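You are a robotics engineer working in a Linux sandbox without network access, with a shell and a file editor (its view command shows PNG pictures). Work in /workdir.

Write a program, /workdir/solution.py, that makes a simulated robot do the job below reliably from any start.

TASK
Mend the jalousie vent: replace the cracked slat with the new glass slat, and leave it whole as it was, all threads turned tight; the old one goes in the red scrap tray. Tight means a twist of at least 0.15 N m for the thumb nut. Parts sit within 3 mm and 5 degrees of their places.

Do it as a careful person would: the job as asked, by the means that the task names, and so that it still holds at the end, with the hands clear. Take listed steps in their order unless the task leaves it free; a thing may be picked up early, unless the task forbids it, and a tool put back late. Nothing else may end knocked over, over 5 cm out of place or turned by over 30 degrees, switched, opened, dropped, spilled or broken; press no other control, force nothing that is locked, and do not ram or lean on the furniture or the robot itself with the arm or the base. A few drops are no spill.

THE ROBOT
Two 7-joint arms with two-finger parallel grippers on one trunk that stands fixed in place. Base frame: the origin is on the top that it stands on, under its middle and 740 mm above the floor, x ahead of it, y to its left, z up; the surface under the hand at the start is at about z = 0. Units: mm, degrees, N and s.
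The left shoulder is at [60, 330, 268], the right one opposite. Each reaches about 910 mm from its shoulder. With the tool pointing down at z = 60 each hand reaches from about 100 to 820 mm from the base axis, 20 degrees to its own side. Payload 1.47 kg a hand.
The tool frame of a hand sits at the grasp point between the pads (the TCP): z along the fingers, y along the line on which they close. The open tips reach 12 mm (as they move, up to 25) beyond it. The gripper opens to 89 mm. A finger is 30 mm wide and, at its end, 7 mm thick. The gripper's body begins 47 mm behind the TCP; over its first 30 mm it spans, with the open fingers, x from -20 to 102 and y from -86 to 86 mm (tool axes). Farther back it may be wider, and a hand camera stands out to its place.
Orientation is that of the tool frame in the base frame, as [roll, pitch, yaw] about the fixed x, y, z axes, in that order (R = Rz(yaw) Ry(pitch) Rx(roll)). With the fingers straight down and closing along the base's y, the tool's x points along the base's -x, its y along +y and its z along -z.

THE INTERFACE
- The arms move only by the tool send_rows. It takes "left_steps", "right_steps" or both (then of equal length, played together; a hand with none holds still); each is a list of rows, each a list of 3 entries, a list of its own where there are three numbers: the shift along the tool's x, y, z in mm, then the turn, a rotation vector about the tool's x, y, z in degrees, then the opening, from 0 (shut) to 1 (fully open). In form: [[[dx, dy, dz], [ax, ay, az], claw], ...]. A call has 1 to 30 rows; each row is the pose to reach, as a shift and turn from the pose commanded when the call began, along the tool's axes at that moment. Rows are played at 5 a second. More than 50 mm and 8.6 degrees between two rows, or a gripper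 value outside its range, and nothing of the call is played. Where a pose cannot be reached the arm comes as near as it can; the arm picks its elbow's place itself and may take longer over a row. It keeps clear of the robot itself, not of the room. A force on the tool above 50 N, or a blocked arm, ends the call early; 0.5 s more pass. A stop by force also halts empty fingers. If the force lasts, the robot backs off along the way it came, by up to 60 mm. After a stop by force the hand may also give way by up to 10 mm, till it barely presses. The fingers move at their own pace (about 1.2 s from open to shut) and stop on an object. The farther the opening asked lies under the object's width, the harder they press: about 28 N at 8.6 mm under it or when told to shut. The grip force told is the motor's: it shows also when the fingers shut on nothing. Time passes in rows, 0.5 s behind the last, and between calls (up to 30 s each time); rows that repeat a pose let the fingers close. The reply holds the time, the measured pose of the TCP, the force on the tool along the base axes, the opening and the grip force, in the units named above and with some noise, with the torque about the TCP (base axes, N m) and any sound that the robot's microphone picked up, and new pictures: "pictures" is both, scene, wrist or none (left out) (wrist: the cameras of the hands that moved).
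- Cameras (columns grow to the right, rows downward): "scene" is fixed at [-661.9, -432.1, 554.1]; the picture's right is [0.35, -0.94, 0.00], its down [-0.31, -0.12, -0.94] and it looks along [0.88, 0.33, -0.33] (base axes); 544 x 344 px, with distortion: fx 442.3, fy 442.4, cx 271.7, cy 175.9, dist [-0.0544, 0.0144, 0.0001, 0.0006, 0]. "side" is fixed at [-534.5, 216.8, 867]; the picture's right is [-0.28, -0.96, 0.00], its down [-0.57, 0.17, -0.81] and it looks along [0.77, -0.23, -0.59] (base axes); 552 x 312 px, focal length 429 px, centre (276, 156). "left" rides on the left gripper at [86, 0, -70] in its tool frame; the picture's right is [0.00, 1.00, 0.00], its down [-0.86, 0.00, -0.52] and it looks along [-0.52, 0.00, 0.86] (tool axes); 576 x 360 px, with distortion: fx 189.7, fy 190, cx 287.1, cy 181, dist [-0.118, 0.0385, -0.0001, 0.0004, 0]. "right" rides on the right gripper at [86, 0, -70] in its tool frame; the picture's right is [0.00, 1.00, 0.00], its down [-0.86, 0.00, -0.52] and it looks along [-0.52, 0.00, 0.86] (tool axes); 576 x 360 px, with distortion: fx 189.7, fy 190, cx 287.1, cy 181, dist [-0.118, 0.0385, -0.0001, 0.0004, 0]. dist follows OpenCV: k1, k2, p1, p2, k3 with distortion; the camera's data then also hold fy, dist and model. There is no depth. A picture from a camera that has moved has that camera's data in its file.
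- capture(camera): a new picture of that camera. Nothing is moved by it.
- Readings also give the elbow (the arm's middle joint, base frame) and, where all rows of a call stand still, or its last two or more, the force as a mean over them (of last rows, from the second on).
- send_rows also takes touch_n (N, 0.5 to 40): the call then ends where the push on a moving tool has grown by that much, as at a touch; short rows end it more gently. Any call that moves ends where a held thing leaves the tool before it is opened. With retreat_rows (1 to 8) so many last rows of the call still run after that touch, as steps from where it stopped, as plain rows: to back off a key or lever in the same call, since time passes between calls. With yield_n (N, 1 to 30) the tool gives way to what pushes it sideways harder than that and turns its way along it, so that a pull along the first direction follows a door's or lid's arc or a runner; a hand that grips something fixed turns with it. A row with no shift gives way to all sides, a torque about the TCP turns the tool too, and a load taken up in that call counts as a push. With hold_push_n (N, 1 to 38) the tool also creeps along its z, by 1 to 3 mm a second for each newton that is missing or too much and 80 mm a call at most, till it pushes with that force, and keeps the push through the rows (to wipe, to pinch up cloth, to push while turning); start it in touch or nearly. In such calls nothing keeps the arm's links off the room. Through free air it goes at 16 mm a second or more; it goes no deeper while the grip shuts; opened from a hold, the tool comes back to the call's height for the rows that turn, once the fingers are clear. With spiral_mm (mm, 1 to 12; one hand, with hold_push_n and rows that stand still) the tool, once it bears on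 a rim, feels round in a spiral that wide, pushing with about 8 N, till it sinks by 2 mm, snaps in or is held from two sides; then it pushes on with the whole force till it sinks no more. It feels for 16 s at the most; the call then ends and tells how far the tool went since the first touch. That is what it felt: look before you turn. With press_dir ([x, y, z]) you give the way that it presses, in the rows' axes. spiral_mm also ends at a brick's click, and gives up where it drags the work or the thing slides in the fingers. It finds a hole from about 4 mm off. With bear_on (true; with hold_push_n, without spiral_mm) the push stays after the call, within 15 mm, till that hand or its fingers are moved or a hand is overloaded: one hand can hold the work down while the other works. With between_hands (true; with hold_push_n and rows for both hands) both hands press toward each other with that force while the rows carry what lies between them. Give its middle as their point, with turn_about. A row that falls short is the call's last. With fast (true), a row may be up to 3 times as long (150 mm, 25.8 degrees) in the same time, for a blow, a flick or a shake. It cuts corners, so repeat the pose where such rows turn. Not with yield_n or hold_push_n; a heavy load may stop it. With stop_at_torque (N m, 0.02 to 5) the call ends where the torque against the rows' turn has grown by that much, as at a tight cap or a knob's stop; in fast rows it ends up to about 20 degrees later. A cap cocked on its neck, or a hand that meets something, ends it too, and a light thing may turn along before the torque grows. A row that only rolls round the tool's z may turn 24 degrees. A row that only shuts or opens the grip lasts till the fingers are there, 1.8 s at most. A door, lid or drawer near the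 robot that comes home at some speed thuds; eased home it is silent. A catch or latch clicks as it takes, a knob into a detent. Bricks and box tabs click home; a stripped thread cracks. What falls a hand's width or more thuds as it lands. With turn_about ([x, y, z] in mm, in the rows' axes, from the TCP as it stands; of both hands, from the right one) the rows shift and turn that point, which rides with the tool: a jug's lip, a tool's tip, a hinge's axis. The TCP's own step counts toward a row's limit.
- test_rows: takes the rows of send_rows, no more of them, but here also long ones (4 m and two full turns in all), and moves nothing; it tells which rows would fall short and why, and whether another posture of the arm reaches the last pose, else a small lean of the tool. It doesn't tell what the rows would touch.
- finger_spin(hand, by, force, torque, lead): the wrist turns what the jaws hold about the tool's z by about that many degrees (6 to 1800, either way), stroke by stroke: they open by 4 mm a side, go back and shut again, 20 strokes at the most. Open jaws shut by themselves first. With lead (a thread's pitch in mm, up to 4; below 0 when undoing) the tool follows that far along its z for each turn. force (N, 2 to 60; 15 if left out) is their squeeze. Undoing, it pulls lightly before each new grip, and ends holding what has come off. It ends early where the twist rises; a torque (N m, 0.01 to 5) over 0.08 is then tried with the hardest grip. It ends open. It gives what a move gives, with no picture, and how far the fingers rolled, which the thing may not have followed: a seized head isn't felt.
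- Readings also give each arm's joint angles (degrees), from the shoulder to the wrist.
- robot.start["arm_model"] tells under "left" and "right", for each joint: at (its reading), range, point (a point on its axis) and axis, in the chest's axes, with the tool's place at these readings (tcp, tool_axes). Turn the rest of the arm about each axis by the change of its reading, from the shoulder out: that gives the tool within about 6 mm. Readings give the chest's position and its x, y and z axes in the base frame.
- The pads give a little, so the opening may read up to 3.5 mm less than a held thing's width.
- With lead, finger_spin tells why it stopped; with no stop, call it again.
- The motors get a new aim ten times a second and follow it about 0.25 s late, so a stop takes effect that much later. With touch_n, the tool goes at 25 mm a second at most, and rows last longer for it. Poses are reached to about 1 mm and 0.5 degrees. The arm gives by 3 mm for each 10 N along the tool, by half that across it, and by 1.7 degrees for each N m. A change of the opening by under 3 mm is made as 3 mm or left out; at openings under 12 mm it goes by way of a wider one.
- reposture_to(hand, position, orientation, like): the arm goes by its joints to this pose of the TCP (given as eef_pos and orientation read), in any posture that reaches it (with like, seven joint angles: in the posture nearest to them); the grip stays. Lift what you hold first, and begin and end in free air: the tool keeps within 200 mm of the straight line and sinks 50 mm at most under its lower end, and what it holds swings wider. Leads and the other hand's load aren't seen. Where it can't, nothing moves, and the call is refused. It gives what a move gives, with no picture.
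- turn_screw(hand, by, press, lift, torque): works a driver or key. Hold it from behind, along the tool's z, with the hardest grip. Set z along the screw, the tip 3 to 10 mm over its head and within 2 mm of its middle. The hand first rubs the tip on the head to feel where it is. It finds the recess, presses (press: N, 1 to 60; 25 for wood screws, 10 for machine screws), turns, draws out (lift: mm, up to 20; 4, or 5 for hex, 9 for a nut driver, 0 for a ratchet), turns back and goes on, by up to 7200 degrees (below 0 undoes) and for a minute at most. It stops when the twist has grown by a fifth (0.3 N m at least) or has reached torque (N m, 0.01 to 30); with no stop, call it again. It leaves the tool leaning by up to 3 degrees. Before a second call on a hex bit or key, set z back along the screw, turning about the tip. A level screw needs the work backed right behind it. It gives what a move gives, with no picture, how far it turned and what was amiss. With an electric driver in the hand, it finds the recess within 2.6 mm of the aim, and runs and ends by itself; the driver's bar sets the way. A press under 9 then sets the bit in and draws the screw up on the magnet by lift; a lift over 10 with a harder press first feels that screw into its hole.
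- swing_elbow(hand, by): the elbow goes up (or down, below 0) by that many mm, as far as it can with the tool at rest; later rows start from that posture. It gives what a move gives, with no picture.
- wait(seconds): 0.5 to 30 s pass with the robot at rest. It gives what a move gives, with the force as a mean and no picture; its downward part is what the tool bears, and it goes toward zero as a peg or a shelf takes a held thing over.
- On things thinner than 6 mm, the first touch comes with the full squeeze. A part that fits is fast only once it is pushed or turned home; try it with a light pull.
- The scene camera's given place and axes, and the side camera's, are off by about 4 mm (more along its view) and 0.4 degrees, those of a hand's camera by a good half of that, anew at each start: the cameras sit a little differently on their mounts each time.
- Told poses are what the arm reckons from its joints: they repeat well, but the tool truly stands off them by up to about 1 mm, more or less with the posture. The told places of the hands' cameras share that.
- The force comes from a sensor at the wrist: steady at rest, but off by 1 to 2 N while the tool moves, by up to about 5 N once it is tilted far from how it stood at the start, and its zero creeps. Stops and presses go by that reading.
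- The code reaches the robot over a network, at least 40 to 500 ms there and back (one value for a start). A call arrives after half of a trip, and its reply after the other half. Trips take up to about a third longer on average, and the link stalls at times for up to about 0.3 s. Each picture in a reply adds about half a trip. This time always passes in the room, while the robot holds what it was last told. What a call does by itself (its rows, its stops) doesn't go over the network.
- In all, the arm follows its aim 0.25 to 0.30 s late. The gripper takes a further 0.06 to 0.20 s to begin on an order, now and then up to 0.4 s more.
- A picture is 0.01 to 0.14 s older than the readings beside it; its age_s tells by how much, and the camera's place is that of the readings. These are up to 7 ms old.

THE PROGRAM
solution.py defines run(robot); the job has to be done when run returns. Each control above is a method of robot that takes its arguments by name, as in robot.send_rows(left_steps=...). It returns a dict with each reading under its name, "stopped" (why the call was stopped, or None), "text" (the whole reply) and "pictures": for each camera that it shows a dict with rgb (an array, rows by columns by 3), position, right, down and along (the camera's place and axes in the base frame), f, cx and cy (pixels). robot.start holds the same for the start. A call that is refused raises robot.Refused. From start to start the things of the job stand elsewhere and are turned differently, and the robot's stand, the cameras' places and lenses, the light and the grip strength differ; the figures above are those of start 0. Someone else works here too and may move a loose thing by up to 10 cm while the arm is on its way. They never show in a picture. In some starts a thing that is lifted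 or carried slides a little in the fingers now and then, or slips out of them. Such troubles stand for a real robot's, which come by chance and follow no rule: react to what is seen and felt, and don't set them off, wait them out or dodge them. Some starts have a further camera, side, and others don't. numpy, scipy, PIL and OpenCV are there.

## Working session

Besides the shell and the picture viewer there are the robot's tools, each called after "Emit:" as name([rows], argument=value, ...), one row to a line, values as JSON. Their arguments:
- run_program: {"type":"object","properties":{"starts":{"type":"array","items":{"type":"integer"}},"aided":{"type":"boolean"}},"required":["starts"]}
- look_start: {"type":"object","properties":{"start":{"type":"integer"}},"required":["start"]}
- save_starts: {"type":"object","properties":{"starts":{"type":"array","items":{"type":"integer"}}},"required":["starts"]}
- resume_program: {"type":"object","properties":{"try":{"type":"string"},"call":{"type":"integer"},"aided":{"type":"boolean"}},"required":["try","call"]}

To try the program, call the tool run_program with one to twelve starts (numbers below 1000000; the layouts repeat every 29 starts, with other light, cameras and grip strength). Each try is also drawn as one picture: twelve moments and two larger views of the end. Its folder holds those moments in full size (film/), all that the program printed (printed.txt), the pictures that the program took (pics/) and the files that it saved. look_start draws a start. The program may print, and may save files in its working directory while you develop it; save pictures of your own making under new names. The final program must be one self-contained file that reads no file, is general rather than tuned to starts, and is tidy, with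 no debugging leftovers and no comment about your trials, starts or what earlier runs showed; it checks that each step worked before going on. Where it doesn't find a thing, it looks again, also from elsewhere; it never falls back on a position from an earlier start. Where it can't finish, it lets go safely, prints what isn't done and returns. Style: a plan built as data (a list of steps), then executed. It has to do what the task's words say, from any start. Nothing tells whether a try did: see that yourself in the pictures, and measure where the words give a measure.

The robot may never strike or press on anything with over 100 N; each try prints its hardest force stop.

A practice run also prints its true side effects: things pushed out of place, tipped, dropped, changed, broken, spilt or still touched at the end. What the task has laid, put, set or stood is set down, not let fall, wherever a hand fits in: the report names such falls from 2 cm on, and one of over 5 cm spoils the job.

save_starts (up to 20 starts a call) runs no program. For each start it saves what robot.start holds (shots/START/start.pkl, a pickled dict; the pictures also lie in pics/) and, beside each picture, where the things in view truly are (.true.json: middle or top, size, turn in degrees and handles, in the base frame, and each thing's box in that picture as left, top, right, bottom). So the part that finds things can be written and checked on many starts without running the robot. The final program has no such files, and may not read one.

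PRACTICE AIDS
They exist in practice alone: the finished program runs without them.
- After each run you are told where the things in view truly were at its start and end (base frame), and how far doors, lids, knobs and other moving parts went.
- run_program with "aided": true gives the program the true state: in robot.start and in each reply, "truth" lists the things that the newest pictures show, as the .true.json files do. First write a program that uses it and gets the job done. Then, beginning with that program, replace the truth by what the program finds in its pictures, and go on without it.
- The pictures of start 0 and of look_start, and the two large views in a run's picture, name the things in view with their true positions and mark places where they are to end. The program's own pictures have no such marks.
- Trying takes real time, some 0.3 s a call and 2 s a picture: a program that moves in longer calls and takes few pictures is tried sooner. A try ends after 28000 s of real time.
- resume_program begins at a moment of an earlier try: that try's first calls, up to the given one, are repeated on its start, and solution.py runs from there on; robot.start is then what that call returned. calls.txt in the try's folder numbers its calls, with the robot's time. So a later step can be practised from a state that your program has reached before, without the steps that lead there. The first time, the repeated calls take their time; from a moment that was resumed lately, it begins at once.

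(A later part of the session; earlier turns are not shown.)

```bash
cd /workdir && cat src/40_planner.py src/50_places.py
```

```text
# ---------------------------------------------------------------- planning moves

# Balls that cover the camera mast between the arms.
MAST = np.array([(0, 0, 25, 48), (0, 0, 70, 42)] + [(x, 0, 100, 30) for x in (-80, -35, 10, 55)]
                + [(-5 - 0.25 * z, 0, 100 + z, 30) for z in range(40, 600, 45)], float)
TOO_CROWDED = 0.8
# How far the robot keeps each ball of an arm and its hand from its other parts.
GUARD = np.r_[[22] * len(ARM_BALLS), 6, 6, 9, 9, 22, 14, 5]
# An idle arm is parked with its elbow tucked in, or leaning back if the work is at its foot.
TUCKED_IN, LEANING_BACK = vec(52, 17, -65, 72, 16, 100, -9), vec(46, -13, -38, 94, -8, 96, 8)
# For each joint: the range to keep within, and how far inside of it to stay by choice.
JOINT_LOW, JOINT_HIGH = vec(-150, -105, -150, 32, -150, -80, -142), vec(150, 105, 150, 165, 150, 160, 142)
JOINT_EASE = vec(50, 30, 70, 25, 60, 30, 15)


@dataclasses.dataclass
class Lane:
    """The tool's way in to a part's seat. It waits depth mm out along the way, which is given in the seat's frame."""
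    seat: np.ndarray
    grasp: np.ndarray
    local_way: np.ndarray
    depth: float
    cost: float = 0.0
    sweep: float = 0.0
    joints: np.ndarray = None

    @property
    def way(self):
        return self.seat[:3, :3] @ self.local_way

    def out(self, distance):
        return self.seat @ shift(*self.local_way * distance)

    def tool(self, distance):
        return self.out(distance) @ self.grasp

    def poses(self):
        """The poses that the tool passes, from where it waits to the ends of its rolls at the seat."""
        rolls = (-0.25, -0.5, -0.25, 0, 0.25, 0.5) if self.sweep else ()
        return ([self.tool(self.depth * share) for share in (1, 0.5, 0)]
                + [self.tool(0) @ turn(z=self.sweep * share) for share in rolls])


def beyond_balls(points, balls):
    return (spatial.distance.cdist(points.reshape(-1, 3), balls[:, :3]) - balls[:, 3]).min(axis=1).reshape(points.shape[:-1])


class Planner:
    """Chooses postures and ways that keep the arms clear of the things, the robot and the room."""

    def __init__(self, scene, hands):
        self.scene, self.hands, self.shunned = scene, hands, []
        feet = np.array([hand.arm.shoulder * (1, 1, 0) for hand in hands.values()])
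        self.own_ground = np.concatenate([foot + lattice((-47, 47), (-47, 47), 0) for foot in feet])
        self.parks = np.concatenate([hand.arm.balls(TUCKED_IN[None])[0, FOREARM:] for hand in hands.values()])
        self.fixed = np.concatenate([MAST] + [np.c_[hand.arm.ball_points, hand.arm.ball_radii][:FOOT] for hand in hands.values()])

    def other(self, hand):
        return self.hands[OTHER[hand.name]]

    def parking(self, hand):
        frame = self.scene.frame
        hemmed_in = frame.pose is not None and FRAME.body.at(frame.pose).distance(hand.arm.shoulder[None] * (1, 1, 0))[0] < 140
        return LEANING_BACK if hemmed_in else TUCKED_IN

    def beyond_table(self, points, more=np.zeros((0, 3))):
        """How far the points lie outside the ground that the robot and the things are seen to stand on."""
        known = np.concatenate([self.own_ground, more] + [carry(thing.pose, thing.kind.skin) for thing in self.scene.standing()])
        sides = spatial.ConvexHull(known[:, :2]).equations
        return (points[..., :2] @ sides[:, :2].T + sides[:, 2]).max(axis=-1)

    def crowding(self, hand, joints, tool_balls, obstacles, other_joints):
        """For each posture and each part of the arm: 0 where it has the room that it wants, 1 where it touches.
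        The last column tells likewise how far the arm swings out over the table's edge, where a wall or a post may be."""
        arm, other, other_fingers = hand.arm, self.other(hand).arm, finger_balls(self.other(hand).gap)
        tools, links = arm.poses(joints), len(ARM_BALLS)
        points = np.concatenate([arm.balls(joints), carry_each(tools, tool_balls[:, :3])], axis=1)
        radii = np.r_[arm.ball_radii, tool_balls[:, 3]]
        room = np.r_[[40] * links, [15] * len(HAND_BALLS), tool_balls[:, 4]]
        others = np.r_[np.c_[other.balls(other_joints[None])[0], other.ball_radii + 4 * (np.arange(len(GUARD)) >= FOOT)],
                       np.c_[carry(other.poses(other_joints[None])[0], other_fingers[:, :3]), other_fingers[:, 3]]]
        robot = beyond_balls(points, others)
        robot[:, FOREARM:] = np.minimum(robot[:, FOREARM:], beyond_balls(points[:, FOREARM:], np.c_[arm.ball_points, arm.ball_radii][:FOOT]))
        free = np.min([robot - np.r_[GUARD, [14] * len(tool_balls)], beyond_balls(points, MAST), points[..., 2] + 3,
                       obstacles.distance(points) - 12 * (np.arange(len(radii)) < links)], axis=0)
        beyond, behind = self.beyond_table(points, self.parks), 1.75 * (self.own_ground[:, 0].min() - points[..., 0] + radii - 10)
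        beyond = np.c_[(beyond + radii - 10)[:, ELBOW:WRIST], beyond[:, WRIST:] - 10, behind[:, ELBOW:]].max(axis=1)
        return np.maximum(np.c_[(1 - (free - radii) / room)[:, FOOT:], np.tanh(beyond / 85)], 0)

    def strain(self, joints):
        """For each posture: 0 where it is easy, 1 or more where a joint is too near its end or the wrist too straight."""
        near_end = 1 - np.minimum(joints - JOINT_LOW, JOINT_HIGH - joints) / JOINT_EASE
        return np.maximum(np.c_[near_end, 1.3 - np.abs(joints[:, 5]) / 25], 0).max(axis=1)

    def rate(self, hand, lanes, opening, obstacles, other_joints=None):
        """The lanes that the hand can follow, each in its best posture, the best first."""
        other_joints = self.parking(self.other(hand)) if other_joints is None else other_joints
        lanes = [lane for lane in lanes if (lane.seat @ lane.grasp)[2, 2] < 0.1]
        rated = [lane for k in range(0, len(lanes), 300)
                 for lane in self.rate_some(hand, lanes[k:k + 300], finger_balls(opening), obstacles, other_joints)]
        return sorted(rated, key=lambda lane: lane.cost)

    def rate_some(self, hand, lanes, fingers, obstacles, other_joints):
        poses, sweeps = np.array([lane.poses() for lane in lanes]), np.array([lane.sweep for lane in lanes])
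        first, numbers = hand.arm.postures(poses[:, 0])
        joints, costs = first, np.square(first[:, [2, 4]] / 120).sum(axis=1) * 0.3
        for shunned in (posture for whose, posture in self.shunned if whose is hand):
            costs = costs + (1.5 + sweeps[numbers] / 100) * np.exp(-np.abs(first - shunned).mean(axis=1) / 15)
        for k in range(poses.shape[1]):
            if not len(joints):
                return []
            joints, miss = hand.arm.follow(joints, poses[numbers, k], 6)
            crowding, strain = self.crowding(hand, joints, fingers, obstacles, other_joints), self.strain(joints)
            costs = costs + (3 * crowding[:, :-1].max(axis=1) ** 2 + 5 * crowding[:, -1] ** 2 + 2 * strain ** 2) / poses.shape[1]
            able = (miss < 1) & (crowding.max(axis=1) < TOO_CROWDED) & (strain < 1)
            first, numbers, joints, costs = first[able], numbers[able], joints[able], costs[able]
        best = {numbers[i]: i for i in np.argsort(-costs)}
        return [dataclasses.replace(lanes[k], cost=lanes[k].cost + costs[i], joints=first[i]) for k, i in best.items()]

    def lifted(self, hand, joints, height, inward):
        """The posture with the tool that much higher and nearer to the shoulder, as far as the arm gets there."""
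        pose = hand.arm.poses(joints[None])[0]
        way = height * UP + inward * unit((hand.arm.shoulder - pose[:3, 3]) * (1, 1, 0))
        for share in np.linspace(0.2, 1, 5):
            further, miss = hand.arm.follow(joints[None], shift(*way * share) @ pose, 4)
            if miss[0] > 1 or self.strain(further)[0] > max(1, self.strain(joints[None])[0]):
                break
            joints = further[0]
        return joints

    def hazard(self, path):
        """How much harm a part could come to on this path: it is best carried low, and not over the vent's opening."""
        across = np.abs(carry(inverse(self.scene.frame.pose), path)[:, :2])
        return path[:, 2].max() / 100 + 2 * np.mean(np.all(across < (135, 100), axis=1))

    def routes(self, hand, goal):
        """Lists of postures that lead to the goal by clear sweeps of the joints, the best first."""
        obstacles, balls = self.scene.boxes(hand.load), finger_balls(hand.gap) * (1, 1, 1, 1, 2)
        if hand.load:
            skin = carry(hand.load.local, hand.load.kind.skin)
            balls = np.r_[balls, np.c_[skin, np.zeros(len(skin)), np.full(len(skin), 30)]]
        known, routes = {}, []

        def crowding_at(joints):
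            return self.crowding(hand, np.array(joints), balls, obstacles, self.other(hand).joints)

        def stops_over(joints):
            stops = [self.lifted(hand, joints, *lift) for lift in ((35, 0), (70, 0), (150, 0), (100, 90), (220, 60), (120, -70))]
            most = np.maximum(0.6, crowding_at([joints])[0] + 0.05)
            return [[]] + [[stop] for stop, crowding in zip(stops, crowding_at(stops)) if np.all(crowding < most)]

        def leg_cost(start, end):
            key = start.tobytes() + end.tobytes()
            if key not in known:
                joints = np.linspace(start, end, 6 + int(np.abs(end - start).max() / 4))
                crowding, tools = crowding_at(joints), hand.arm.poses(joints)[:, :3, 3]
                wide = np.linalg.norm(tools - np.linspace(tools[0], tools[-1], len(tools)), axis=1).max() > 170
                low = tools[:, 2].min() < tools[[0, -1], 2].min() - 35
                ends = crowding[[0, -1]].max(axis=0)
                blocked = np.any(crowding > np.maximum(0.6, ends + np.r_[np.full(len(ends) - 1, 0.05), 0.15]))
                cost = 1 + 10 * np.max(crowding - ends) + np.sum(ends ** 2) + (self.hazard(tools) if hand.load else 0)
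                known[key] = math.inf if wide or low or blocked else cost
            return known[key]

        detours = (hand.joints + goal) / 2 + np.random.default_rng(len(self.shunned)).normal(0, 20, (40, 7))
        detours = detours[(self.strain(detours) < 1) & (crowding_at(detours).max(axis=1) < 0.6)]
        leaving, coming = stops_over(hand.joints), stops_over(goal)
        for middle in [[], [TUCKED_IN]] + [[detour] for detour in detours]:
            for first, last in itertools.product(leaving, coming):
                route = first + middle + last + [goal]
                routes.append((sum(map(leg_cost, [hand.joints] + route, route)), len(routes), route))
            if min(routes)[0] < math.inf:
                break
        return [route for cost, _, route in sorted(routes) if cost < math.inf]

    def sweep(self, hand, goal, splits=3):
        """Sweeps the joints to the goal, in shorter legs if the robot won't do it in one."""
        try:
            hand.repose(hand.arm.poses(goal[None])[0], goal)
        except hand.robot.Refused:
            if not splits:
                raise
            self.sweep(hand, (hand.joints + goal) / 2, splits - 1)
            self.sweep(hand, goal, splits - 1)

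    def travel(self, hand, goal):
        """Takes the arm into the goal's posture."""
        if np.abs(goal - hand.joints).max() < 6:
            hand.move(hand.arm.poses(goal[None])[0], pace=10)
            return
        routes = self.routes(hand, goal)
        if not routes:
            raise Trouble(f"there is no clear way for the {hand.name} arm")
        for joints in routes[0]:
            self.sweep(hand, joints)

    def park(self, hand):
        if hand.parked is not self.parking(hand):
            self.travel(hand, self.parking(hand))
            hand.parked = self.parking(hand)


# ---------------------------------------------------------------- the places of the parts

class Place:
    """Where a part sits on its base. The tool waits depth mm out of the seat, and aims anew near mm out of it."""
    kind, depth, near, loose = None, 60.0, 8.0, 0.0

    def __init__(self, scene, base=None, seat=None):
        self.scene, self.base, self.seat = scene, base, seat

    def seats(self, hand, part):
        """The poses that the part may be given here, each with its cost."""
        return part.kind.either_way(self.base.pose @ self.seat)

    def grasps(self, part):
        return part.kind.grasps

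    def way(self):
        return UP if self.seat is None else (self.base.pose @ self.seat)[:3, 2]

    def lanes_in(self, part, seat, grasp, cost=0.0):
        return [Lane(seat, grasp, self.way() @ seat[:3, :3], self.depth, cost)]

    def lanes_out(self, part, seat, grasp, cost):
        return self.lanes_in(part, seat, grasp, cost)

    def follow(self, hand, anchor, view, far):
        return self.scene.follow(anchor, [view], far)

    def height(self, part, lane):
        return (part.pose[:3, 3] - lane.seat[:3, 3]) @ lane.way

    def lower(self, hand, lane, height, pace=1.5, touch=3.0):
        """Moves the held part toward that height over its seat. Tells whether it touched something on the way."""
        return hand.move(lane.out(height) @ hand.load.grasp, pace, touch_n=touch)

    def expect_seated(self, part, lane, within):
        if self.height(part, lane) > within:
            raise Trouble(f"the {part.name} stops {self.height(part, lane):.0f} mm short of its seat")

    def free(self, hand, part, lane):
        """With the open jaws around the part: makes it the hand's load."""
        hand.set_jaws(part.kind.squeeze(lane.grasp))
        hand.expect_between_jaws(part, lane.grasp)
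        hand.take(part, lane.seat, lane.grasp)

    def enter(self, hand, part, lane):
        """With the part held near its seat: seats it and lets go."""
        if not self.lower(hand, lane, -10):
            raise Trouble(f"nothing bears the {part.name}")
        self.expect_seated(part, lane, within=10)
        hand.let_go(self, lane.seat)

    def shows(self, part, view):
        """Whether the view shows the part where it was put."""
        found = self.scene.confirm(part, view)
        return (found.convincing or found.support > 0.2) and np.all(np.less(apart(part.pose, found.pose), (5, 8)))

    def holds(self, part, pose):
        """The part's pose in this place, if a part found in that pose has fallen into it, or else None."""
        if part.kind is not self.kind or any(thing.place is self for thing in self.scene.things):
            return None
        seat = self.base.pose @ self.seat
        for alike in part.kind.alike:
            x, y, z, *lean = six_of(inverse(seat) @ pose @ alike)
            if math.hypot(x, y) < 4 and abs(z - self.loose) < 5 and np.linalg.norm(lean) < (25 if part.kind is NUT else 4):
                return seat @ shift(z=self.loose)
        return None


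class Holder(Place):
    """The slot that the new slat stands in. From its lane the slat shows edge-on, so the hand also looks from one side."""
    kind, depth, aside, side_view = SLAT, 55.0, 35.0, None

    def lanes_out(self, part, seat, grasp, cost):
        return [dataclasses.replace(lane, sweep=2 * self.aside) for lane in self.lanes_in(part, seat, grasp, cost)]

    def follow(self, hand, anchor, view, far):
        if far:
            hand.roll(self.aside)
            self.side_view = hand.look()
            hand.roll(-self.aside)
        return self.scene.follow(anchor, [view, self.side_view], far)


class Anywhere(Place):
    """Where a part has fallen. It is drawn out the way that it catches least on the other things."""

    def grasps(self, part):
        return part.kind.grasps + part.kind.odd_grasps

    def lanes_out(self, part, seat, grasp, cost):
        tool = seat @ grasp
        if tool[2, 2] > 0:
            return []
        upward = unit(UP - tool[2, 1] * tool[:3, 1] - 0.1 * tool[:3, 2])
        skin, others, lanes = carry(seat, part.kind.skin), self.scene.others(part), []
        for way, depth in itertools.product((upward, -tool[:3, 2]), (60.0, 110.0)):
            path = np.r_[np.linspace(0, depth, 7)[:, None] * way, depth * way + vec(25, 50)[:, None] * UP]
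            sunk = np.maximum(-others.distance(skin + path[:, None]), 0)
            snag = np.maximum(sunk - sunk[0], 0).sum() / 10
            lanes.append(Lane(seat, grasp, way @ seat[:3, :3], depth, cost + snag + depth / 300))
        return [min(lanes[:2], key=lambda lane: lane.cost), min(lanes[2:], key=lambda lane: lane.cost)]

    def follow(self, hand, anchor, view, far):
        found = self.scene.confirm(anchor, view)
        return found.fill > 0.3 and apart(anchor.pose, found.pose)[0] < 12


class Ground(Place):
    """A level surface. A part that the tool can't set on it squarely is set down leaning, and eased down."""

    def lay_down(self, hand, part, lane, place=None, seat=None):
        self.lower(hand, lane, -3)
        self.expect_seated(part, lane, within=14)
        hand.let_go(place, seat)
        hand.set_jaws(min(hand.opening + 8, FULL_OPENING))
        closing = hand.pose[:3, 1]
        hand.move(shift(*unit(UP - closing * closing[2]) * 26) @ hand.pose, pace=3, touch_n=8)


class Table(Ground):
    """Any free spot on the table, near the vent."""

    def __init__(self, scene, planner):
        super().__init__(scene)
        self.planner = planner

    def seats(self, hand, part):
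        frame, tray = self.scene.frame.pose, self.scene.tray
        spots = carry(frame, lattice(np.arange(-480, 481, 30), np.arange(-480, 481, 30), 0))
        spots = spots[np.abs(np.linalg.norm(spots - hand.arm.shoulder * (1, 1, 0), axis=1) - 440) < 220]
        yaws = yaw_of(frame) + np.arange(0, 360, 90 if part.kind is NUT else 30)
        lying = lattice(np.linspace(-0.5, 0.5, 9) * part.kind.size[0], vec(-0.5, 0, 0.5) * max(part.kind.size[1:]), 0)
        outlines = np.array([carry(turn(z=yaw), lying) for yaw in yaws])
        points = spots[:, None, None] + outlines
        room = np.min([self.scene.boxes(part).distance(points), tray.kind.body.at(tray.pose).distance(points) - 60,
                       beyond_balls(points, self.planner.fixed) - 20], axis=(0, -1))
        beyond = self.planner.beyond_table(spots[:, None, None] + 0.7 * outlines).max(axis=-1)
        far = np.linalg.norm(spots - part.pose[:3, 3], axis=1)[:, None]
        costs = np.maximum(70 - room, 0) / 40 + np.maximum(beyond + 40, 0) / 40 + far / 300
        costs[(room < 18) | (beyond > 0)] = math.inf
        best = np.column_stack(np.unravel_index(np.argsort(costs, axis=None)[:300], costs.shape))
        return [(flat(*spots[i, :2], yaws[k]), costs[i, k]) for i, k in best if costs[i, k] < math.inf]

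    def lanes_in(self, part, seat, grasp, cost=0.0):
        lanes = []
        for rank, rest in enumerate(part.kind.rests):
            lean = tilt_of(rest @ grasp @ DOWN)
            if lean < 68 and len(lanes) < 2:
                skin = carry(rest, part.kind.skin)
                foot = np.r_[skin.mean(axis=0)[:2], skin[:, 2].min() - (lean > 30) * 3]
                lanes += super().lanes_in(part, seat @ shift(*-foot) @ rest, grasp, cost + rank)
                if lean < 30:
                    break
        return lanes

    def lanes_out(self, part, seat, grasp, cost):
        return super().lanes_in(part, seat, grasp, cost)

    def enter(self, hand, part, lane):
        if part.kind is SLAT or abs(lane.seat[2, 2]) < 0.98:
            self.lay_down(hand, part, lane)
        else:
            super().enter(hand, part, lane)
            part.local = levelled(lane.seat)

    def shows(self, part, view):
        return self.scene.follow(part, [view])

    def holds(self, part, pose):
        lying = min((pose @ flip for flip in part.kind.alike[::part.kind.turns]), key=tilt_of)
        return levelled(lying) if part.kind is not SLAT and tilt_of(lying) < 12 and abs(lying[2, 3]) < 4 else None


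class Tray(Ground):
    """A slat is stood on its edge by one long wall of the tray, leaning far over."""
    depth, near = 70.0, 12.0

    def seats(self, hand, part):
        return [(self.base.pose @ side @ turn(z=yaw) @ shift(43 - 1.2 * abs(yaw), 0, 6.5 + lift) @ turn(y=-lean) @ turn(z=90) @ alike,
                 max(50 - lean, 0) / 10 + lift / 6 + abs(yaw) / 20)
                for side in TRAY.alike for alike in SLAT.alike for yaw in (0, -7, 7)
                for lean, lift in ((35, 0), (45, 0), (52, 0), (58, 8), (64, 16))]

    def enter(self, hand, part, lane):
        self.lay_down(hand, part, lane, self, self.base.pose @ flat(0, 0, 90, 7) @ turn(x=90) @ inverse(SLAT.middle))

    def shows(self, part, view):
        floor = carry(self.base.pose, lattice(np.linspace(-45, 45, 10), np.linspace(-80, 80, 17), 10))
        glass, red = (evidence([view], colour, floor, self.scene.boxes(part)).sum() for colour in ("glass", "red"))
        return glass > 0.3 * (glass + red)

    def holds(self, part, pose):
        x, y, z = np.abs((inverse(self.base.pose) @ pose @ part.kind.middle)[:3, 3])
        return pose if part.name == "cracked slat" and x < 30 and y < 40 and z < 30 else None


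class Clips(Place):
    """The pair of clips on the rails that hold one slat."""
    kind, depth, near = SLAT, 90.0, 46.0

    def enter(self, hand, part, lane):
        if not self.lower(hand, lane, 7, pace=2.5, touch=6):
            self.lower(hand, lane, -10, touch=5)
        self.expect_seated(part, lane, within=20)
        hand.let_go(self, lane.seat)


class Posts(Place):
    """The keeper bar rests on two posts, with their studs through its holes."""
    tips = STUD_TOP - POST_TOP
    kind, depth, near = BAR, tips + 35, tips + 4

    def enter(self, hand, part, lane):
        if self.lower(hand, lane, self.tips - 10, pace=1.2):
            hand.feel_for_hole(push=5, radius=3)
        if self.height(part, lane) > 2:
            self.lower(hand, lane, -5, touch=4)
        self.expect_seated(part, lane, within=7)
        hand.let_go(self, self.base.pose @ self.seat)


class Stud(Place):
    """A thumb nut on its stud. The hand turns it in strokes, and lets it guide where the next stroke begins."""
    tip = STUD_TOP - BAR_TOP
    kind, depth, near, loose = NUT, tip + 35, tip + 4, THREAD
    pitch, loose_jaws, tight, most_turns = 1.0, 38.0, 0.24, 12

    def lanes_in(self, part, seat, grasp, cost=0.0):
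        straight = super().lanes_in(part, seat, grasp, cost)[0]
        return [dataclasses.replace(straight, sweep=sweep, cost=cost + 120 / sweep)
                for sweep in (240, 168, 96, 48) if tilt_of(grasp @ DOWN) < 12]

    def stroke(self, hand, part, lane, degrees, **options):
        """Grips the nut and turns it. Tells whether the twist ended that, and how far the nut bends the tool aside."""
        rest, hand.opening = hand.force, part.kind.squeeze(lane.grasp)
        stopped = hand.roll(degrees, self.pitch, **options)
        hand.expect_between_jaws(part, lane.grasp)
        return stopped, hand.strain_from(rest)

    def swing_back(self, hand, part, degrees, aside=vec(0, 0, 0)):
        hand.opening = self.loose_jaws
        lower = (inverse(hand.pose) @ part.pose @ part.kind.grasps[0])[2, 3]
        hand.roll(degrees, aside=aside * (0.7, 0.7, 1) + lower * UP)

    def free(self, hand, part, lane):
        self.swing_back(hand, part, lane.sweep / 2)
        for _ in range(math.ceil(self.most_turns * 360 / lane.sweep)):
            rest = hand.force
            _, aside = self.stroke(hand, part, lane, -lane.sweep)
            turned = hand.pose
            hand.play([vec(0, 0, -1.5, 0, 0, 0)] * 2)
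            if hand.strain_from(rest)[2] < 0.6 and not hand.move(raised(turned, 7), pace=1, touch_n=4):
                hand.take(part, self.base.pose @ self.seat @ shift(z=THREAD + 7), lane.grasp)
                return
            part.local[2, 3] = min(part.local[2, 3] + self.pitch * lane.sweep / 360, BAR_TOP + THREAD)
            self.swing_back(hand, part, lane.sweep, np.r_[aside[:2], hand.strain_from(rest)[2]])
        raise Trouble(f"the {part.name} doesn't come off")

    def enter(self, hand, part, lane):
        self.lower(hand, lane, THREAD - 1.5, pace=1.2)
        if self.height(part, lane) > THREAD + 2:
            hand.feel_for_hole(push=4, radius=3)
        self.expect_seated(part, lane, within=THREAD + 2.5)
        hand.let_go(self, lane.out(THREAD))
        self.scene.follow(self.base, [hand.look()])
        hand.settle(part.pose @ part.kind.grasps[0])
        self.tighten(hand, part, lane)

    def tighten(self, hand, part, lane):
        """Turns till the twist stops a stroke, and proves that by a slow one that is stopped as well."""
        self.swing_back(hand, part, -lane.sweep / 2)
        stopped = False
        for _ in range(math.ceil(self.most_turns * 360 / lane.sweep)):
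            start, proving = hand.pose, stopped
            degrees = min(lane.sweep, 48) if proving else lane.sweep
            stopped, aside = self.stroke(hand, part, lane, degrees, pace=4 if proving else 24, stop_at_torque=self.tight)
            angle = wrap(six_of(inverse(start) @ hand.pose)[5] - degrees / 2) + degrees / 2
            part.local[2, 3] = max(part.local[2, 3] - self.pitch * angle / 360, BAR_TOP)
            if proving and stopped:
                if part.local[2, 3] > BAR_TOP + THREAD / 2:
                    raise Trouble(f"the {part.name} jams before it is down")
                part.local[2, 3] = BAR_TOP
                return
            self.swing_back(hand, part, -angle, aside)
        raise Trouble(f"the {part.name} doesn't get tight")
```

```bash
cd /workdir && cat src/26_things.py src/28_scene.py src/32_hand.py
```

```text
# ---------------------------------------------------------------- the things of the job

FULL_OPENING = 89.0
PAD = 17.0


@dataclasses.dataclass(eq=False)
class Kind:
    """What a thing looks like and the room it takes. Its origin is at its foot."""
    solids: list
    body: Boxes
    turns: int = 2
    snug: bool = True

    def __post_init__(self):
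        self.alike = [turn(z=360 * k / self.turns) for k in range(self.turns)]
        self.skin = np.concatenate([
            carry(middle, lattice(*(np.linspace(-0.5, 0.5, 2 + int(length / 35)) * length for length in size)))
            for middle, size in self.body.boxes])


@dataclasses.dataclass(eq=False)
class Part(Kind):
    """A kind of thing that the hands move. A grasp is the tool's pose in the part's frame. The odd grasps are for
    a part that lies anyhow, the rests are the leans that it may then be set down with, the best first,
    and the lies are the ways that it comes to lie on a level surface."""
    size: tuple = ()
    slack: float = 18.0
    flips: bool = True
    reversing_cost: float = 0.0
    grasps: tuple = ()
    odd_grasps: tuple = ()
    rests: tuple = ()
    lies: tuple = (turn(),)

    def __post_init__(self):
        super().__post_init__()
        self.middle = shift(z=self.size[2] / 2)
        self.alike += [alike @ shift(z=self.size[2]) @ DOWN for alike in self.alike if self.flips]

    def either_way(self, pose):
        """The poses that look the same as this one, each with its cost."""
        return [(pose @ alike, self.reversing_cost * (k > 0)) for k, alike in enumerate(self.alike)]

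    def width(self, grasp):
        return round(float(self.size[np.argmax(np.abs(grasp[:3, 1]))]), 1)

    def approach(self, grasp):
        return min(self.width(grasp) + self.slack, FULL_OPENING - 2)

    def squeeze(self, grasp):
        return self.width(grasp) - 9 if self.width(grasp) > 21 else 0.0


def block(length, width, top, x=0.0, y=0.0):
    return shift(x, y, top / 2), vec(length, width, top)


def grasp_at(height, offset=0.0, lean=0.0):
    """The tool's pose when the pads, leaning within the x-z plane, lie on the point at that height."""
    return shift(offset, 0, height) @ turn(y=lean) @ shift(z=PAD) @ DOWN


SIDES = (-1, 1)
STUD_OFFSET, STUD_TOP, POST_TOP, BAR_TOP, THREAD = 145.0, 107.0, 80.5, 92.5, 6.5
SLAT_SEATS = [shift(29.3 + 55 * k, 0, 44.3) @ turn(y=30.9) @ turn(z=90) @ shift(z=-37.5) for k in range(-2, 2)]
RAILS = ([block(320, 9.2, 46, y=83.4 * side) for side in SIDES]
         + [block(29.7, 152, 45.3, x=145.15 * side) for side in SIDES])
STUDS = [block(width, width, top, x=STUD_OFFSET * side) for side in SIDES for width, top in ((14, POST_TOP), (5, STUD_TOP))]
TRAY_WALLS = ([block(110, 185, 4)] + [block(4, 185, 35, x=53 * side) for side in SIDES]
              + [block(110, 4, 35, y=90.5 * side) for side in SIDES])
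BOARD = shift(y=-94) @ turn(x=60) @ shift(y=150), vec(422, 301, 3)
PRINTED_SLATS = [Solid("glass", BOARD[0] @ shift(x, y, 2) @ turn(z=slant), (length, width, 1), top_only=True)
                 for x, y, slant, length, width in ((8, 54, 20, 76, 40), (2, -82, 20, 76, 28), (137, -85, 0, 80, 58))]

FRAME = Kind([Solid("white", *rail, top_only=True) for rail in RAILS], Boxes(RAILS + STUDS), turns=1)
HOLDER = Kind([], Boxes([block(70, 100, 34)]))
TRAY = Kind([Solid("red", *block(110, 185, 35))], Boxes(TRAY_WALLS))
LEAFLET = Kind([Solid("white", *BOARD), *PRINTED_SLATS], Boxes([BOARD, block(420, 190, 6)]), turns=1)

NUT = Part(
    [Solid("yellow", shift(z=10), (27.7, 27.7, 11), sides=20), Solid("yellow", *block(18, 18, 4.5), sides=10)],
    Boxes([block(22, 22, 15.5)]), turns=12, size=(27.7, 27.7, 15.5), flips=False, lies=(turn(), DOWN), grasps=(grasp_at(11),),
    odd_grasps=tuple(grasp_at(height, offset * side, lean * side) for side in SIDES for height, offset, lean in (
        (13, 0, 20), (16, 3, 45), (14, 3, 65), (0, 0, 115), (0, 0, 135))),
    rests=tuple(turn(y=lean) for lean in (0, -20, 20, -90, 90)))
BAR = Part(
    [Solid("brown", *block(320, 22, 12))], Boxes([block(320, 22, 12)]), snug=False,
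    size=(320, 22, 12), reversing_cost=4.0, grasps=tuple(side @ grasp_at(10.5, 62) for side in (turn(), turn(z=180))),
    odd_grasps=tuple(across @ grasp_at(height, offset, lean) for across, height in ((turn(), 10.5), (shift(z=6) @ turn(x=90), 7))
                     for offset in (-100, -62, -20, 20, 62, 100) for lean in (0, math.copysign(25, offset))),
    rests=tuple(turn(x=lean) for lean in (0, -45, 45)))
SLAT = Part(
    [Solid("glass", *block(150, 6, 75))], Boxes([block(150, 6, 75)]), size=(150, 6, 75), slack=12.0, lies=(turn(x=90),),
    grasps=tuple(grasp_at(64, offset, lean) for offset in (0, -25, 25, -45, 45)
                 for lean in (0, -20, 20, -40, 40, -55, 55) if offset * lean >= 0),
    odd_grasps=tuple(grasp_at(height, offset * side, lean * side) for side in SIDES for height, offset, leans in (
        (64, 45, (-20, -40)), (66, 66, (-25, 0, 25, 45, 65, 90, 115)), (37.5, 66, (45, 70, 90))) for lean in leans)
    + tuple(shift(z=37.5) @ turn(x=90) @ grasp_at(height, offset, lean) for offset in (-64, -35, 0, 35, 64)
            for height, lean in ((-6, 0), (0, -25), (0, 25))),
    rests=(turn(x=90), turn(x=-90), turn(x=50), turn(x=-50), turn(x=50) @ turn(y=90), turn(x=50) @ turn(y=-90)))


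class Thing:
    """A thing, which lies on the table or rides on its bearer: another thing or a hand. Unless found, it has no pose."""

    def __init__(self, name, kind, local=None, bearer=None):
        self.name, self.kind, self.local, self.bearer, self.place, self.last_seen = name, kind, local, bearer, None, None

    @property
    def pose(self):
        if self.bearer is None:
            return self.local
        return None if self.bearer.pose is None else self.bearer.pose @ self.local

    @property
    def grasp(self):
        return inverse(self.local)

    def rest(self, pose, bearer=None, place=None):
        self.local, self.bearer, self.place = pose if bearer is None else inverse(bearer.pose) @ pose, bearer, place

    def lose(self):
        self.last_seen = self.pose
        self.rest(None)


# ---------------------------------------------------------------- where the things are

WHOLE_TABLE = vec(0, -680), vec(1020, 680)
# How far off a thing may be, in mm and degrees: seen from close by, held in the jaws, and come to rest in its seat.
CLOSE_BY = vec(6, 6, 0.7, 0.1, 0.1, 3)
IN_JAWS = vec(3, 0.2, 1, 0.2, 4, 0.2)
IN_SEAT = vec(3, 3, 3, 3, 3, 3)
ANYHOW = vec(15, 15, 15, 25, 25, 25)


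class Scene:
    """The things of the job, and what the pictures tell of their places."""

    def __init__(self):
        self.frame, self.holder = Thing("vent", FRAME), Thing("slat holder", HOLDER)
        self.tray, self.leaflet = Thing("scrap tray", TRAY), Thing("leaflet", LEAFLET)
        self.slats = [Thing("slat", SLAT, seat, self.frame) for seat in SLAT_SEATS]
        self.things = [self.frame, self.tray, self.leaflet, self.holder, *self.slats,
                       Thing("new slat", SLAT, shift(z=10) @ turn(z=90), self.holder),
                       Thing("keeper bar", BAR, shift(z=POST_TOP), self.frame),
                       Thing("first nut", NUT, shift(-STUD_OFFSET, 0, BAR_TOP), self.frame),
                       Thing("second nut", NUT, shift(STUD_OFFSET, 0, BAR_TOP), self.frame)]

    def __getitem__(self, name):
        return next(thing for thing in self.things if thing.name == name)

    def standing(self):
        return [thing for thing in self.things if thing.bearer is None and thing.pose is not None]

    def riders(self, bearer):
        return [thing for thing in self.things if thing.bearer is bearer and thing.kind.snug]

    def boxes(self, *but):
        return sum((thing.kind.body.at(thing.pose) for thing in self.things if thing.pose is not None and thing not in but), Boxes())

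    def shape_of(self, thing):
        solids = thing.kind.solids + [solid.at(rider.local) for rider in self.riders(thing) for solid in rider.kind.solids]
        own = sum((rider.kind.body.at(rider.local) for rider in self.things if rider.bearer is thing), thing.kind.body)
        return Shape(solids, 360 / thing.kind.turns, own if thing.kind is not TRAY else Boxes())

    def others(self, thing, colour=None):
        """The boxes of all but this thing and what it bears; with a colour, of the parts that are of it."""
        return self.boxes(*(other for other in self.things if thing in (other, other.bearer)
                            or colour and not (isinstance(other.kind, Part) and other.kind.solids[0].colour == colour)))

    def measure(self, thing, pose, views, spread, reaches=(6, 3, 2), **options):
        return fit(self.shape_of(thing), pose, views, spread, reaches, self.others(thing), **options)

    def find(self, thing, views, low, high):
        """The best fit for a thing that stands on the table between two corners, or None."""
        shape, others, fits = self.shape_of(thing), self.others(thing), []
        for pose, score in search(shape, views, low, high, 10, 4, others):
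            found = fit(shape, pose, views, ON_TABLE, (10, 6, 4, 3), others)
            if score > 0.12 and found.support > 0.15 and found.agreeing > 15:
                fits.append((score * found.support, len(fits), found))
        return max(fits)[-1] if fits else None

    def find_all(self, views):
        """Looks for the things that aren't found yet. Tells whether none is missing."""
        for thing in (self.frame, self.tray, self.leaflet, self.holder):
            found = thing.local is None and self.find(thing, views, *WHOLE_TABLE)
            if found:
                thing.local = found.pose
        return len(self.standing()) == 4

    def silhouettes(self, thing, shape, views, around):
        return Silhouettes(shape, views, self.others(thing), self.others(thing, shape.solids[0].colour), around)

    def confirm(self, part, view):
        """The fit of a part close to where it is taken to be."""
        return self.silhouettes(part, self.shape_of(part), [view], part.pose[:3, 3]).best_fit([part.pose], IN_SEAT)

    def follow(self, thing, views, far=False):
        """Measures a thing on the table anew from close by; with far, it may have been moved. Tells whether it is seen."""
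        starts = [levelled(thing.pose)]
        if thing is self.frame:
            found = far and self.find(thing, views, thing.pose[:2, 3] - 130, thing.pose[:2, 3] + 130)
            starts += [found.pose] if found and apart(found.pose, thing.pose)[1] < 60 else []
            found = max((self.measure(thing, start, views, CLOSE_BY, (10, 5, 3, 2)) for start in starts), key=lambda one: one.support)
        else:
            silhouettes = self.silhouettes(thing, self.shape_of(thing), views, thing.pose[:3, 3])
            if far:
                seeds = np.array([shift(*offset) @ starts[0] for offset in lattice(*[np.arange(-108, 109, 12)] * 2, 0)])
                starts += silhouettes.climb(seeds, ON_TABLE, resting=False)
            found = silhouettes.best_fit(starts, CLOSE_BY)
        if found.convincing:
            thing.local = found.pose
        return found.convincing

    def follow_in_jaws(self, part, view):
        """Measures how a held part has slid along the pads and turned between them."""
        pads = part.bearer.pose @ shift(z=PAD)
        grip = inverse(pads) @ part.pose
        shape = Shape([solid.at(grip) for solid in part.kind.solids])
        starts = [pads @ shift(x=along) for along in (0, -16, -8, 8, 16)]
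        found = self.silhouettes(part, shape, [view], pads[:3, 3]).best_fit(starts, IN_JAWS)
        if found.convincing:
            part.rest(found.pose @ grip, part.bearer)

    def find_lost(self, part, views, around, reach, seats=()):
        """The pose of a part that lies anyhow within reach of that point, or None. It most likely lies in a seat or level."""
        middle = part.kind.middle
        shape = Shape([solid.at(inverse(middle)) for solid in part.kind.solids])
        silhouettes, random = self.silhouettes(part, shape, views, around), np.random.default_rng(0)
        across = np.arange(-reach, reach, 9)
        spots = lattice(across + around[0], across + around[1], np.arange(6, 125, 12)).reshape(len(across), -1, 3)
        shown = sum(shown for _, shown in silhouettes.look_up(spots)).ravel() - spots[..., 2].ravel() / 400
        spots = spots.reshape(-1, 3)[np.argsort(-shown)[:int(part.kind.size[0] * 2)]]
        sixes = random.normal(size=(4000, 6)) * vec(3, 3, 3, 12, 12, 0)
        sixes[:, 3] = np.where(random.random(len(sixes)) < 0.5, sixes[:, 3], random.uniform(-180, 180, len(sixes)))
        seeds = np.array([flat(*spot[:2], random.uniform(0, 360), spot[2]) for spot in random.choice(spots, len(sixes))]) @ nudges(sixes)
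        spread = ANYHOW * (1, 1, 1, 1, *[min(1, 100 / part.kind.size[0])] * 2)
        rough = silhouettes.best_fit(silhouettes.climb(seeds, spread, resting=True), IN_SEAT)
        if rough.fill < 0.4 or rough.area < part.kind.size[0] * 3:
            return None
        guesses = [seat @ middle for seat in seats if apart(seat @ middle, rough.pose)[0] < 40]
        for guess in guesses + [raised(levelled(rough.pose), rough.pose[2, 3]) @ lie for lie in part.kind.lies]:
            found = silhouettes.best_fit([guess], IN_SEAT)
            sunk = found.pose[2, 3] < np.abs(guess[2, :3]) @ part.kind.size / 2 - 2.3
            if found.support > rough.support - 0.05 and found.area > 0.8 * rough.area and not sunk:
                return found.pose @ inverse(middle)
        return rough.pose @ inverse(middle)

    def taped_slat(self, views):
        """The slat that is marked as cracked by blue tape, or None."""
        face = lattice(np.linspace(-65, 65, 40), 0, np.linspace(35, 73, 12))
        blue = [np.sum(evidence(views, "blue", carry(slat.pose, face), self.boxes(slat))) for slat in self.slats]
        second, first = sorted(blue)[-2:]
        return self.slats[np.argmax(blue)] if first > 2 * second + 2 else None


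# ---------------------------------------------------------------- the hands

MOST_ROWS = 30
GIVE = vec(0.15, 0.15, 0.3)


class Trouble(Exception):
    """Something didn't go as it should."""


@dataclasses.dataclass
class Exit:
    """How a hand gets out from among the things: the way, how far along it, its jaws if empty, and its force when free."""
    way: np.ndarray
    end: np.ndarray
    opening: float
    force: np.ndarray


def finger_tip(gap):
    return 25 - 13 * np.clip((gap - 20) / 69, 0, 1) ** 2


def gripper_boxes(gap):
    """The parts of the gripper that hide things from its own camera, in the tool frame."""
    tip = finger_tip(gap)
    return Boxes([(shift(z=-79), vec(48, 120, 66))]
                 + [(shift(0, side * (gap / 2 + 8), tip - 30), vec(33, 18.5, 62)) for side in SIDES]
                 + [(shift(0, side * (gap / 2 + 24), tip - 72), vec(34, 50, 44)) for side in SIDES])


def finger_balls(gap):
    """Balls that cover the fingers, in the tool frame: x, y, z, the radius, and the room wanted around it."""
    one = [(x, y, z, radius, room) for x in (-10, 10)
           for y, z, radius, room in ((3.5, 20.5, 4.5, 3), (7.5, 3, 8, 5), (7.5, -15, 8, 5))]
    one += [(0, 12, -38, 16, 8), (0, 32, -60, 20, 10)]
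    return np.array([(x, side * (gap / 2 + y), z + finger_tip(gap) - 25, *rest) for side in SIDES for x, y, z, *rest in one])


def room_between_grippers(part, held, taken):
    """The room that a gripper which opens round the part has beside the one that holds it."""
    holding, taking = (np.r_[HAND_BALLS, finger_balls(gap)[:, :4]] for gap in (part.kind.width(held), part.kind.approach(taken)))
    gaps = spatial.distance.cdist(carry(held, holding[:, :3]), carry(taken, taking[:, :3]))
    return np.min(gaps - holding[:, 3:] - taking[:, 3])


class Hand:
    """One hand: its newest readings, what it holds, and its moves."""

    def __init__(self, robot, name):
        self.robot, self.name, self.arm = robot, name, Arm(robot.start, name)
        self.opening, self.load, self.mount, self.parked, self.exit = FULL_OPENING, None, np.eye(4), None, None
        self.note(robot.start)

    def note(self, reply):
        self.pose = shift(*reply[f"{self.name}_eef_pos"])
        self.pose[:3, :3] = Rotation.from_euler("xyz", reply[f"{self.name}_orientation"], degrees=True).as_matrix()
        self.joints, self.force, self.moment = (
            vec(*reply[f"{self.name}_{key}"]) for key in ("joint angles", "wrist_force", "moment"))
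        self.gap = reply[f"{self.name}_finger_gap"]

    def check(self, reply, may_stop=False):
        """Takes in a move's reply. Tells whether a touch or a twist that was asked for has ended it."""
        self.note(reply)
        self.parked, stopped = None, reply["stopped"] or ""
        if self.load and self.gap < self.load.kind.width(self.load.grasp) - 4:
            lost, self.load = self.load, None
            lost.lose()
            raise Trouble(f"the {lost.name} slipped out of the fingers")
        if stopped and not (may_stop and any(words in stopped for words in ("asked", "sank"))):
            raise Trouble(f"the {self.name} hand {stopped}")
        return bool(stopped)

    def send(self, rows, **options):
        steps = [[row[:3].tolist(), row[3:].tolist(), self.opening / FULL_OPENING] for row in rows]
        return self.robot.send_rows(**{f"{self.name}_steps": steps}, **options)

    def play(self, rows, **options):
        """Plays the rows. If they fall short, it goes back, so that the arm stands where it was told to."""
        reply = self.send(rows, **options)
        if "out of reach" in reply["text"] and not reply["stopped"]:
            self.check(self.send([six_of(inverse(nudge(rows[-1])) @ nudge(row)) for row in rows[-2::-1] + [np.zeros(6)]]))
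            raise Trouble(f"the {self.name} arm falls short")
        return self.check(reply, may_stop=bool(options))

    def move(self, goal, pace=20.0, **options):
        """Goes straight to the goal, by pace mm a row."""
        step = six_of(inverse(self.pose) @ goal)
        count = math.ceil(max(min(np.linalg.norm(step[:3]) / pace, MOST_ROWS), np.linalg.norm(step[3:]) / 7, 1))
        return self.play([step * (k + 1) / count for k in range(count)], **options)

    def settle(self, goal):
        """Corrects the small misses that friction in the joints leaves."""
        for share in (1, 0.7, 0.6, 0.5):
            miss = six_of(inverse(self.pose) @ goal)
            if np.linalg.norm(miss[:3]) < 0.35 and np.linalg.norm(miss[3:]) < 0.15:
                return
            self.move(self.pose @ nudge(miss * share), pace=5)

    def roll(self, degrees, lead=0.0, pace=24.0, aside=vec(0, 0, 0), **options):
        """Rolls about the tool's z, going along it by lead mm a turn. The first row only sets the jaws."""
        step = np.r_[aside + lead * degrees / 360 * UP, 0, 0, degrees]
        count = math.ceil(max(abs(degrees) / pace, np.linalg.norm(step[:3]) / 0.5, 1))
        return self.play([step * k / count for k in range(count + 1)], **options)

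    def strain_from(self, rest):
        """How far the force that has grown since it read rest bends the tool aside, along the tool's axes."""
        return (self.force - rest) @ self.pose[:3, :3] * GIVE

    def set_jaws(self, opening):
        if opening != self.opening:
            self.opening = opening
            self.play([np.zeros(6)])

    def feels(self, part, grasp):
        return abs(self.gap - part.kind.width(grasp)) < 3.5

    def expect_between_jaws(self, part, grasp):
        if not self.feels(part, grasp):
            part.lose()
            raise Trouble(f"the jaws shut to {self.gap:.0f} mm, not on the {part.name}")

    def take(self, part, seat, grasp):
        """Notes that the hand holds the part, which the jaws have centred and lined up."""
        along, _, deeper = (inverse(self.pose) @ seat @ grasp)[:3, 3]
        part.rest(self.pose @ shift(along, 0, deeper) @ inverse(grasp), self)
        self.load = part

    def let_go(self, place=None, seat=None):
        """Opens the jaws. Without a place, the part has to be found again."""
        part, opening = self.load, self.load.kind.approach(self.load.grasp)
        self.load = None
        if place:
            part.rest(seat, place.base, place)
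        else:
            part.lose()
        self.set_jaws(opening)

    def feel_for_hole(self, push, radius):
        self.play([np.zeros(6)] * 2, hold_push_n=push, spiral_mm=radius)

    def repose(self, pose, joints):
        angles = Rotation.from_matrix(pose[:3, :3]).as_euler("xyz", degrees=True)
        self.check(self.robot.reposture_to(hand=self.name, position=pose[:3, 3].tolist(),
                                           orientation=angles.tolist(), like=joints.tolist()))

    def look(self):
        picture = self.robot.capture(camera=self.name)["pictures"][self.name]
        return View(picture, self.mount, gripper_boxes(self.gap).at(self.pose))
```

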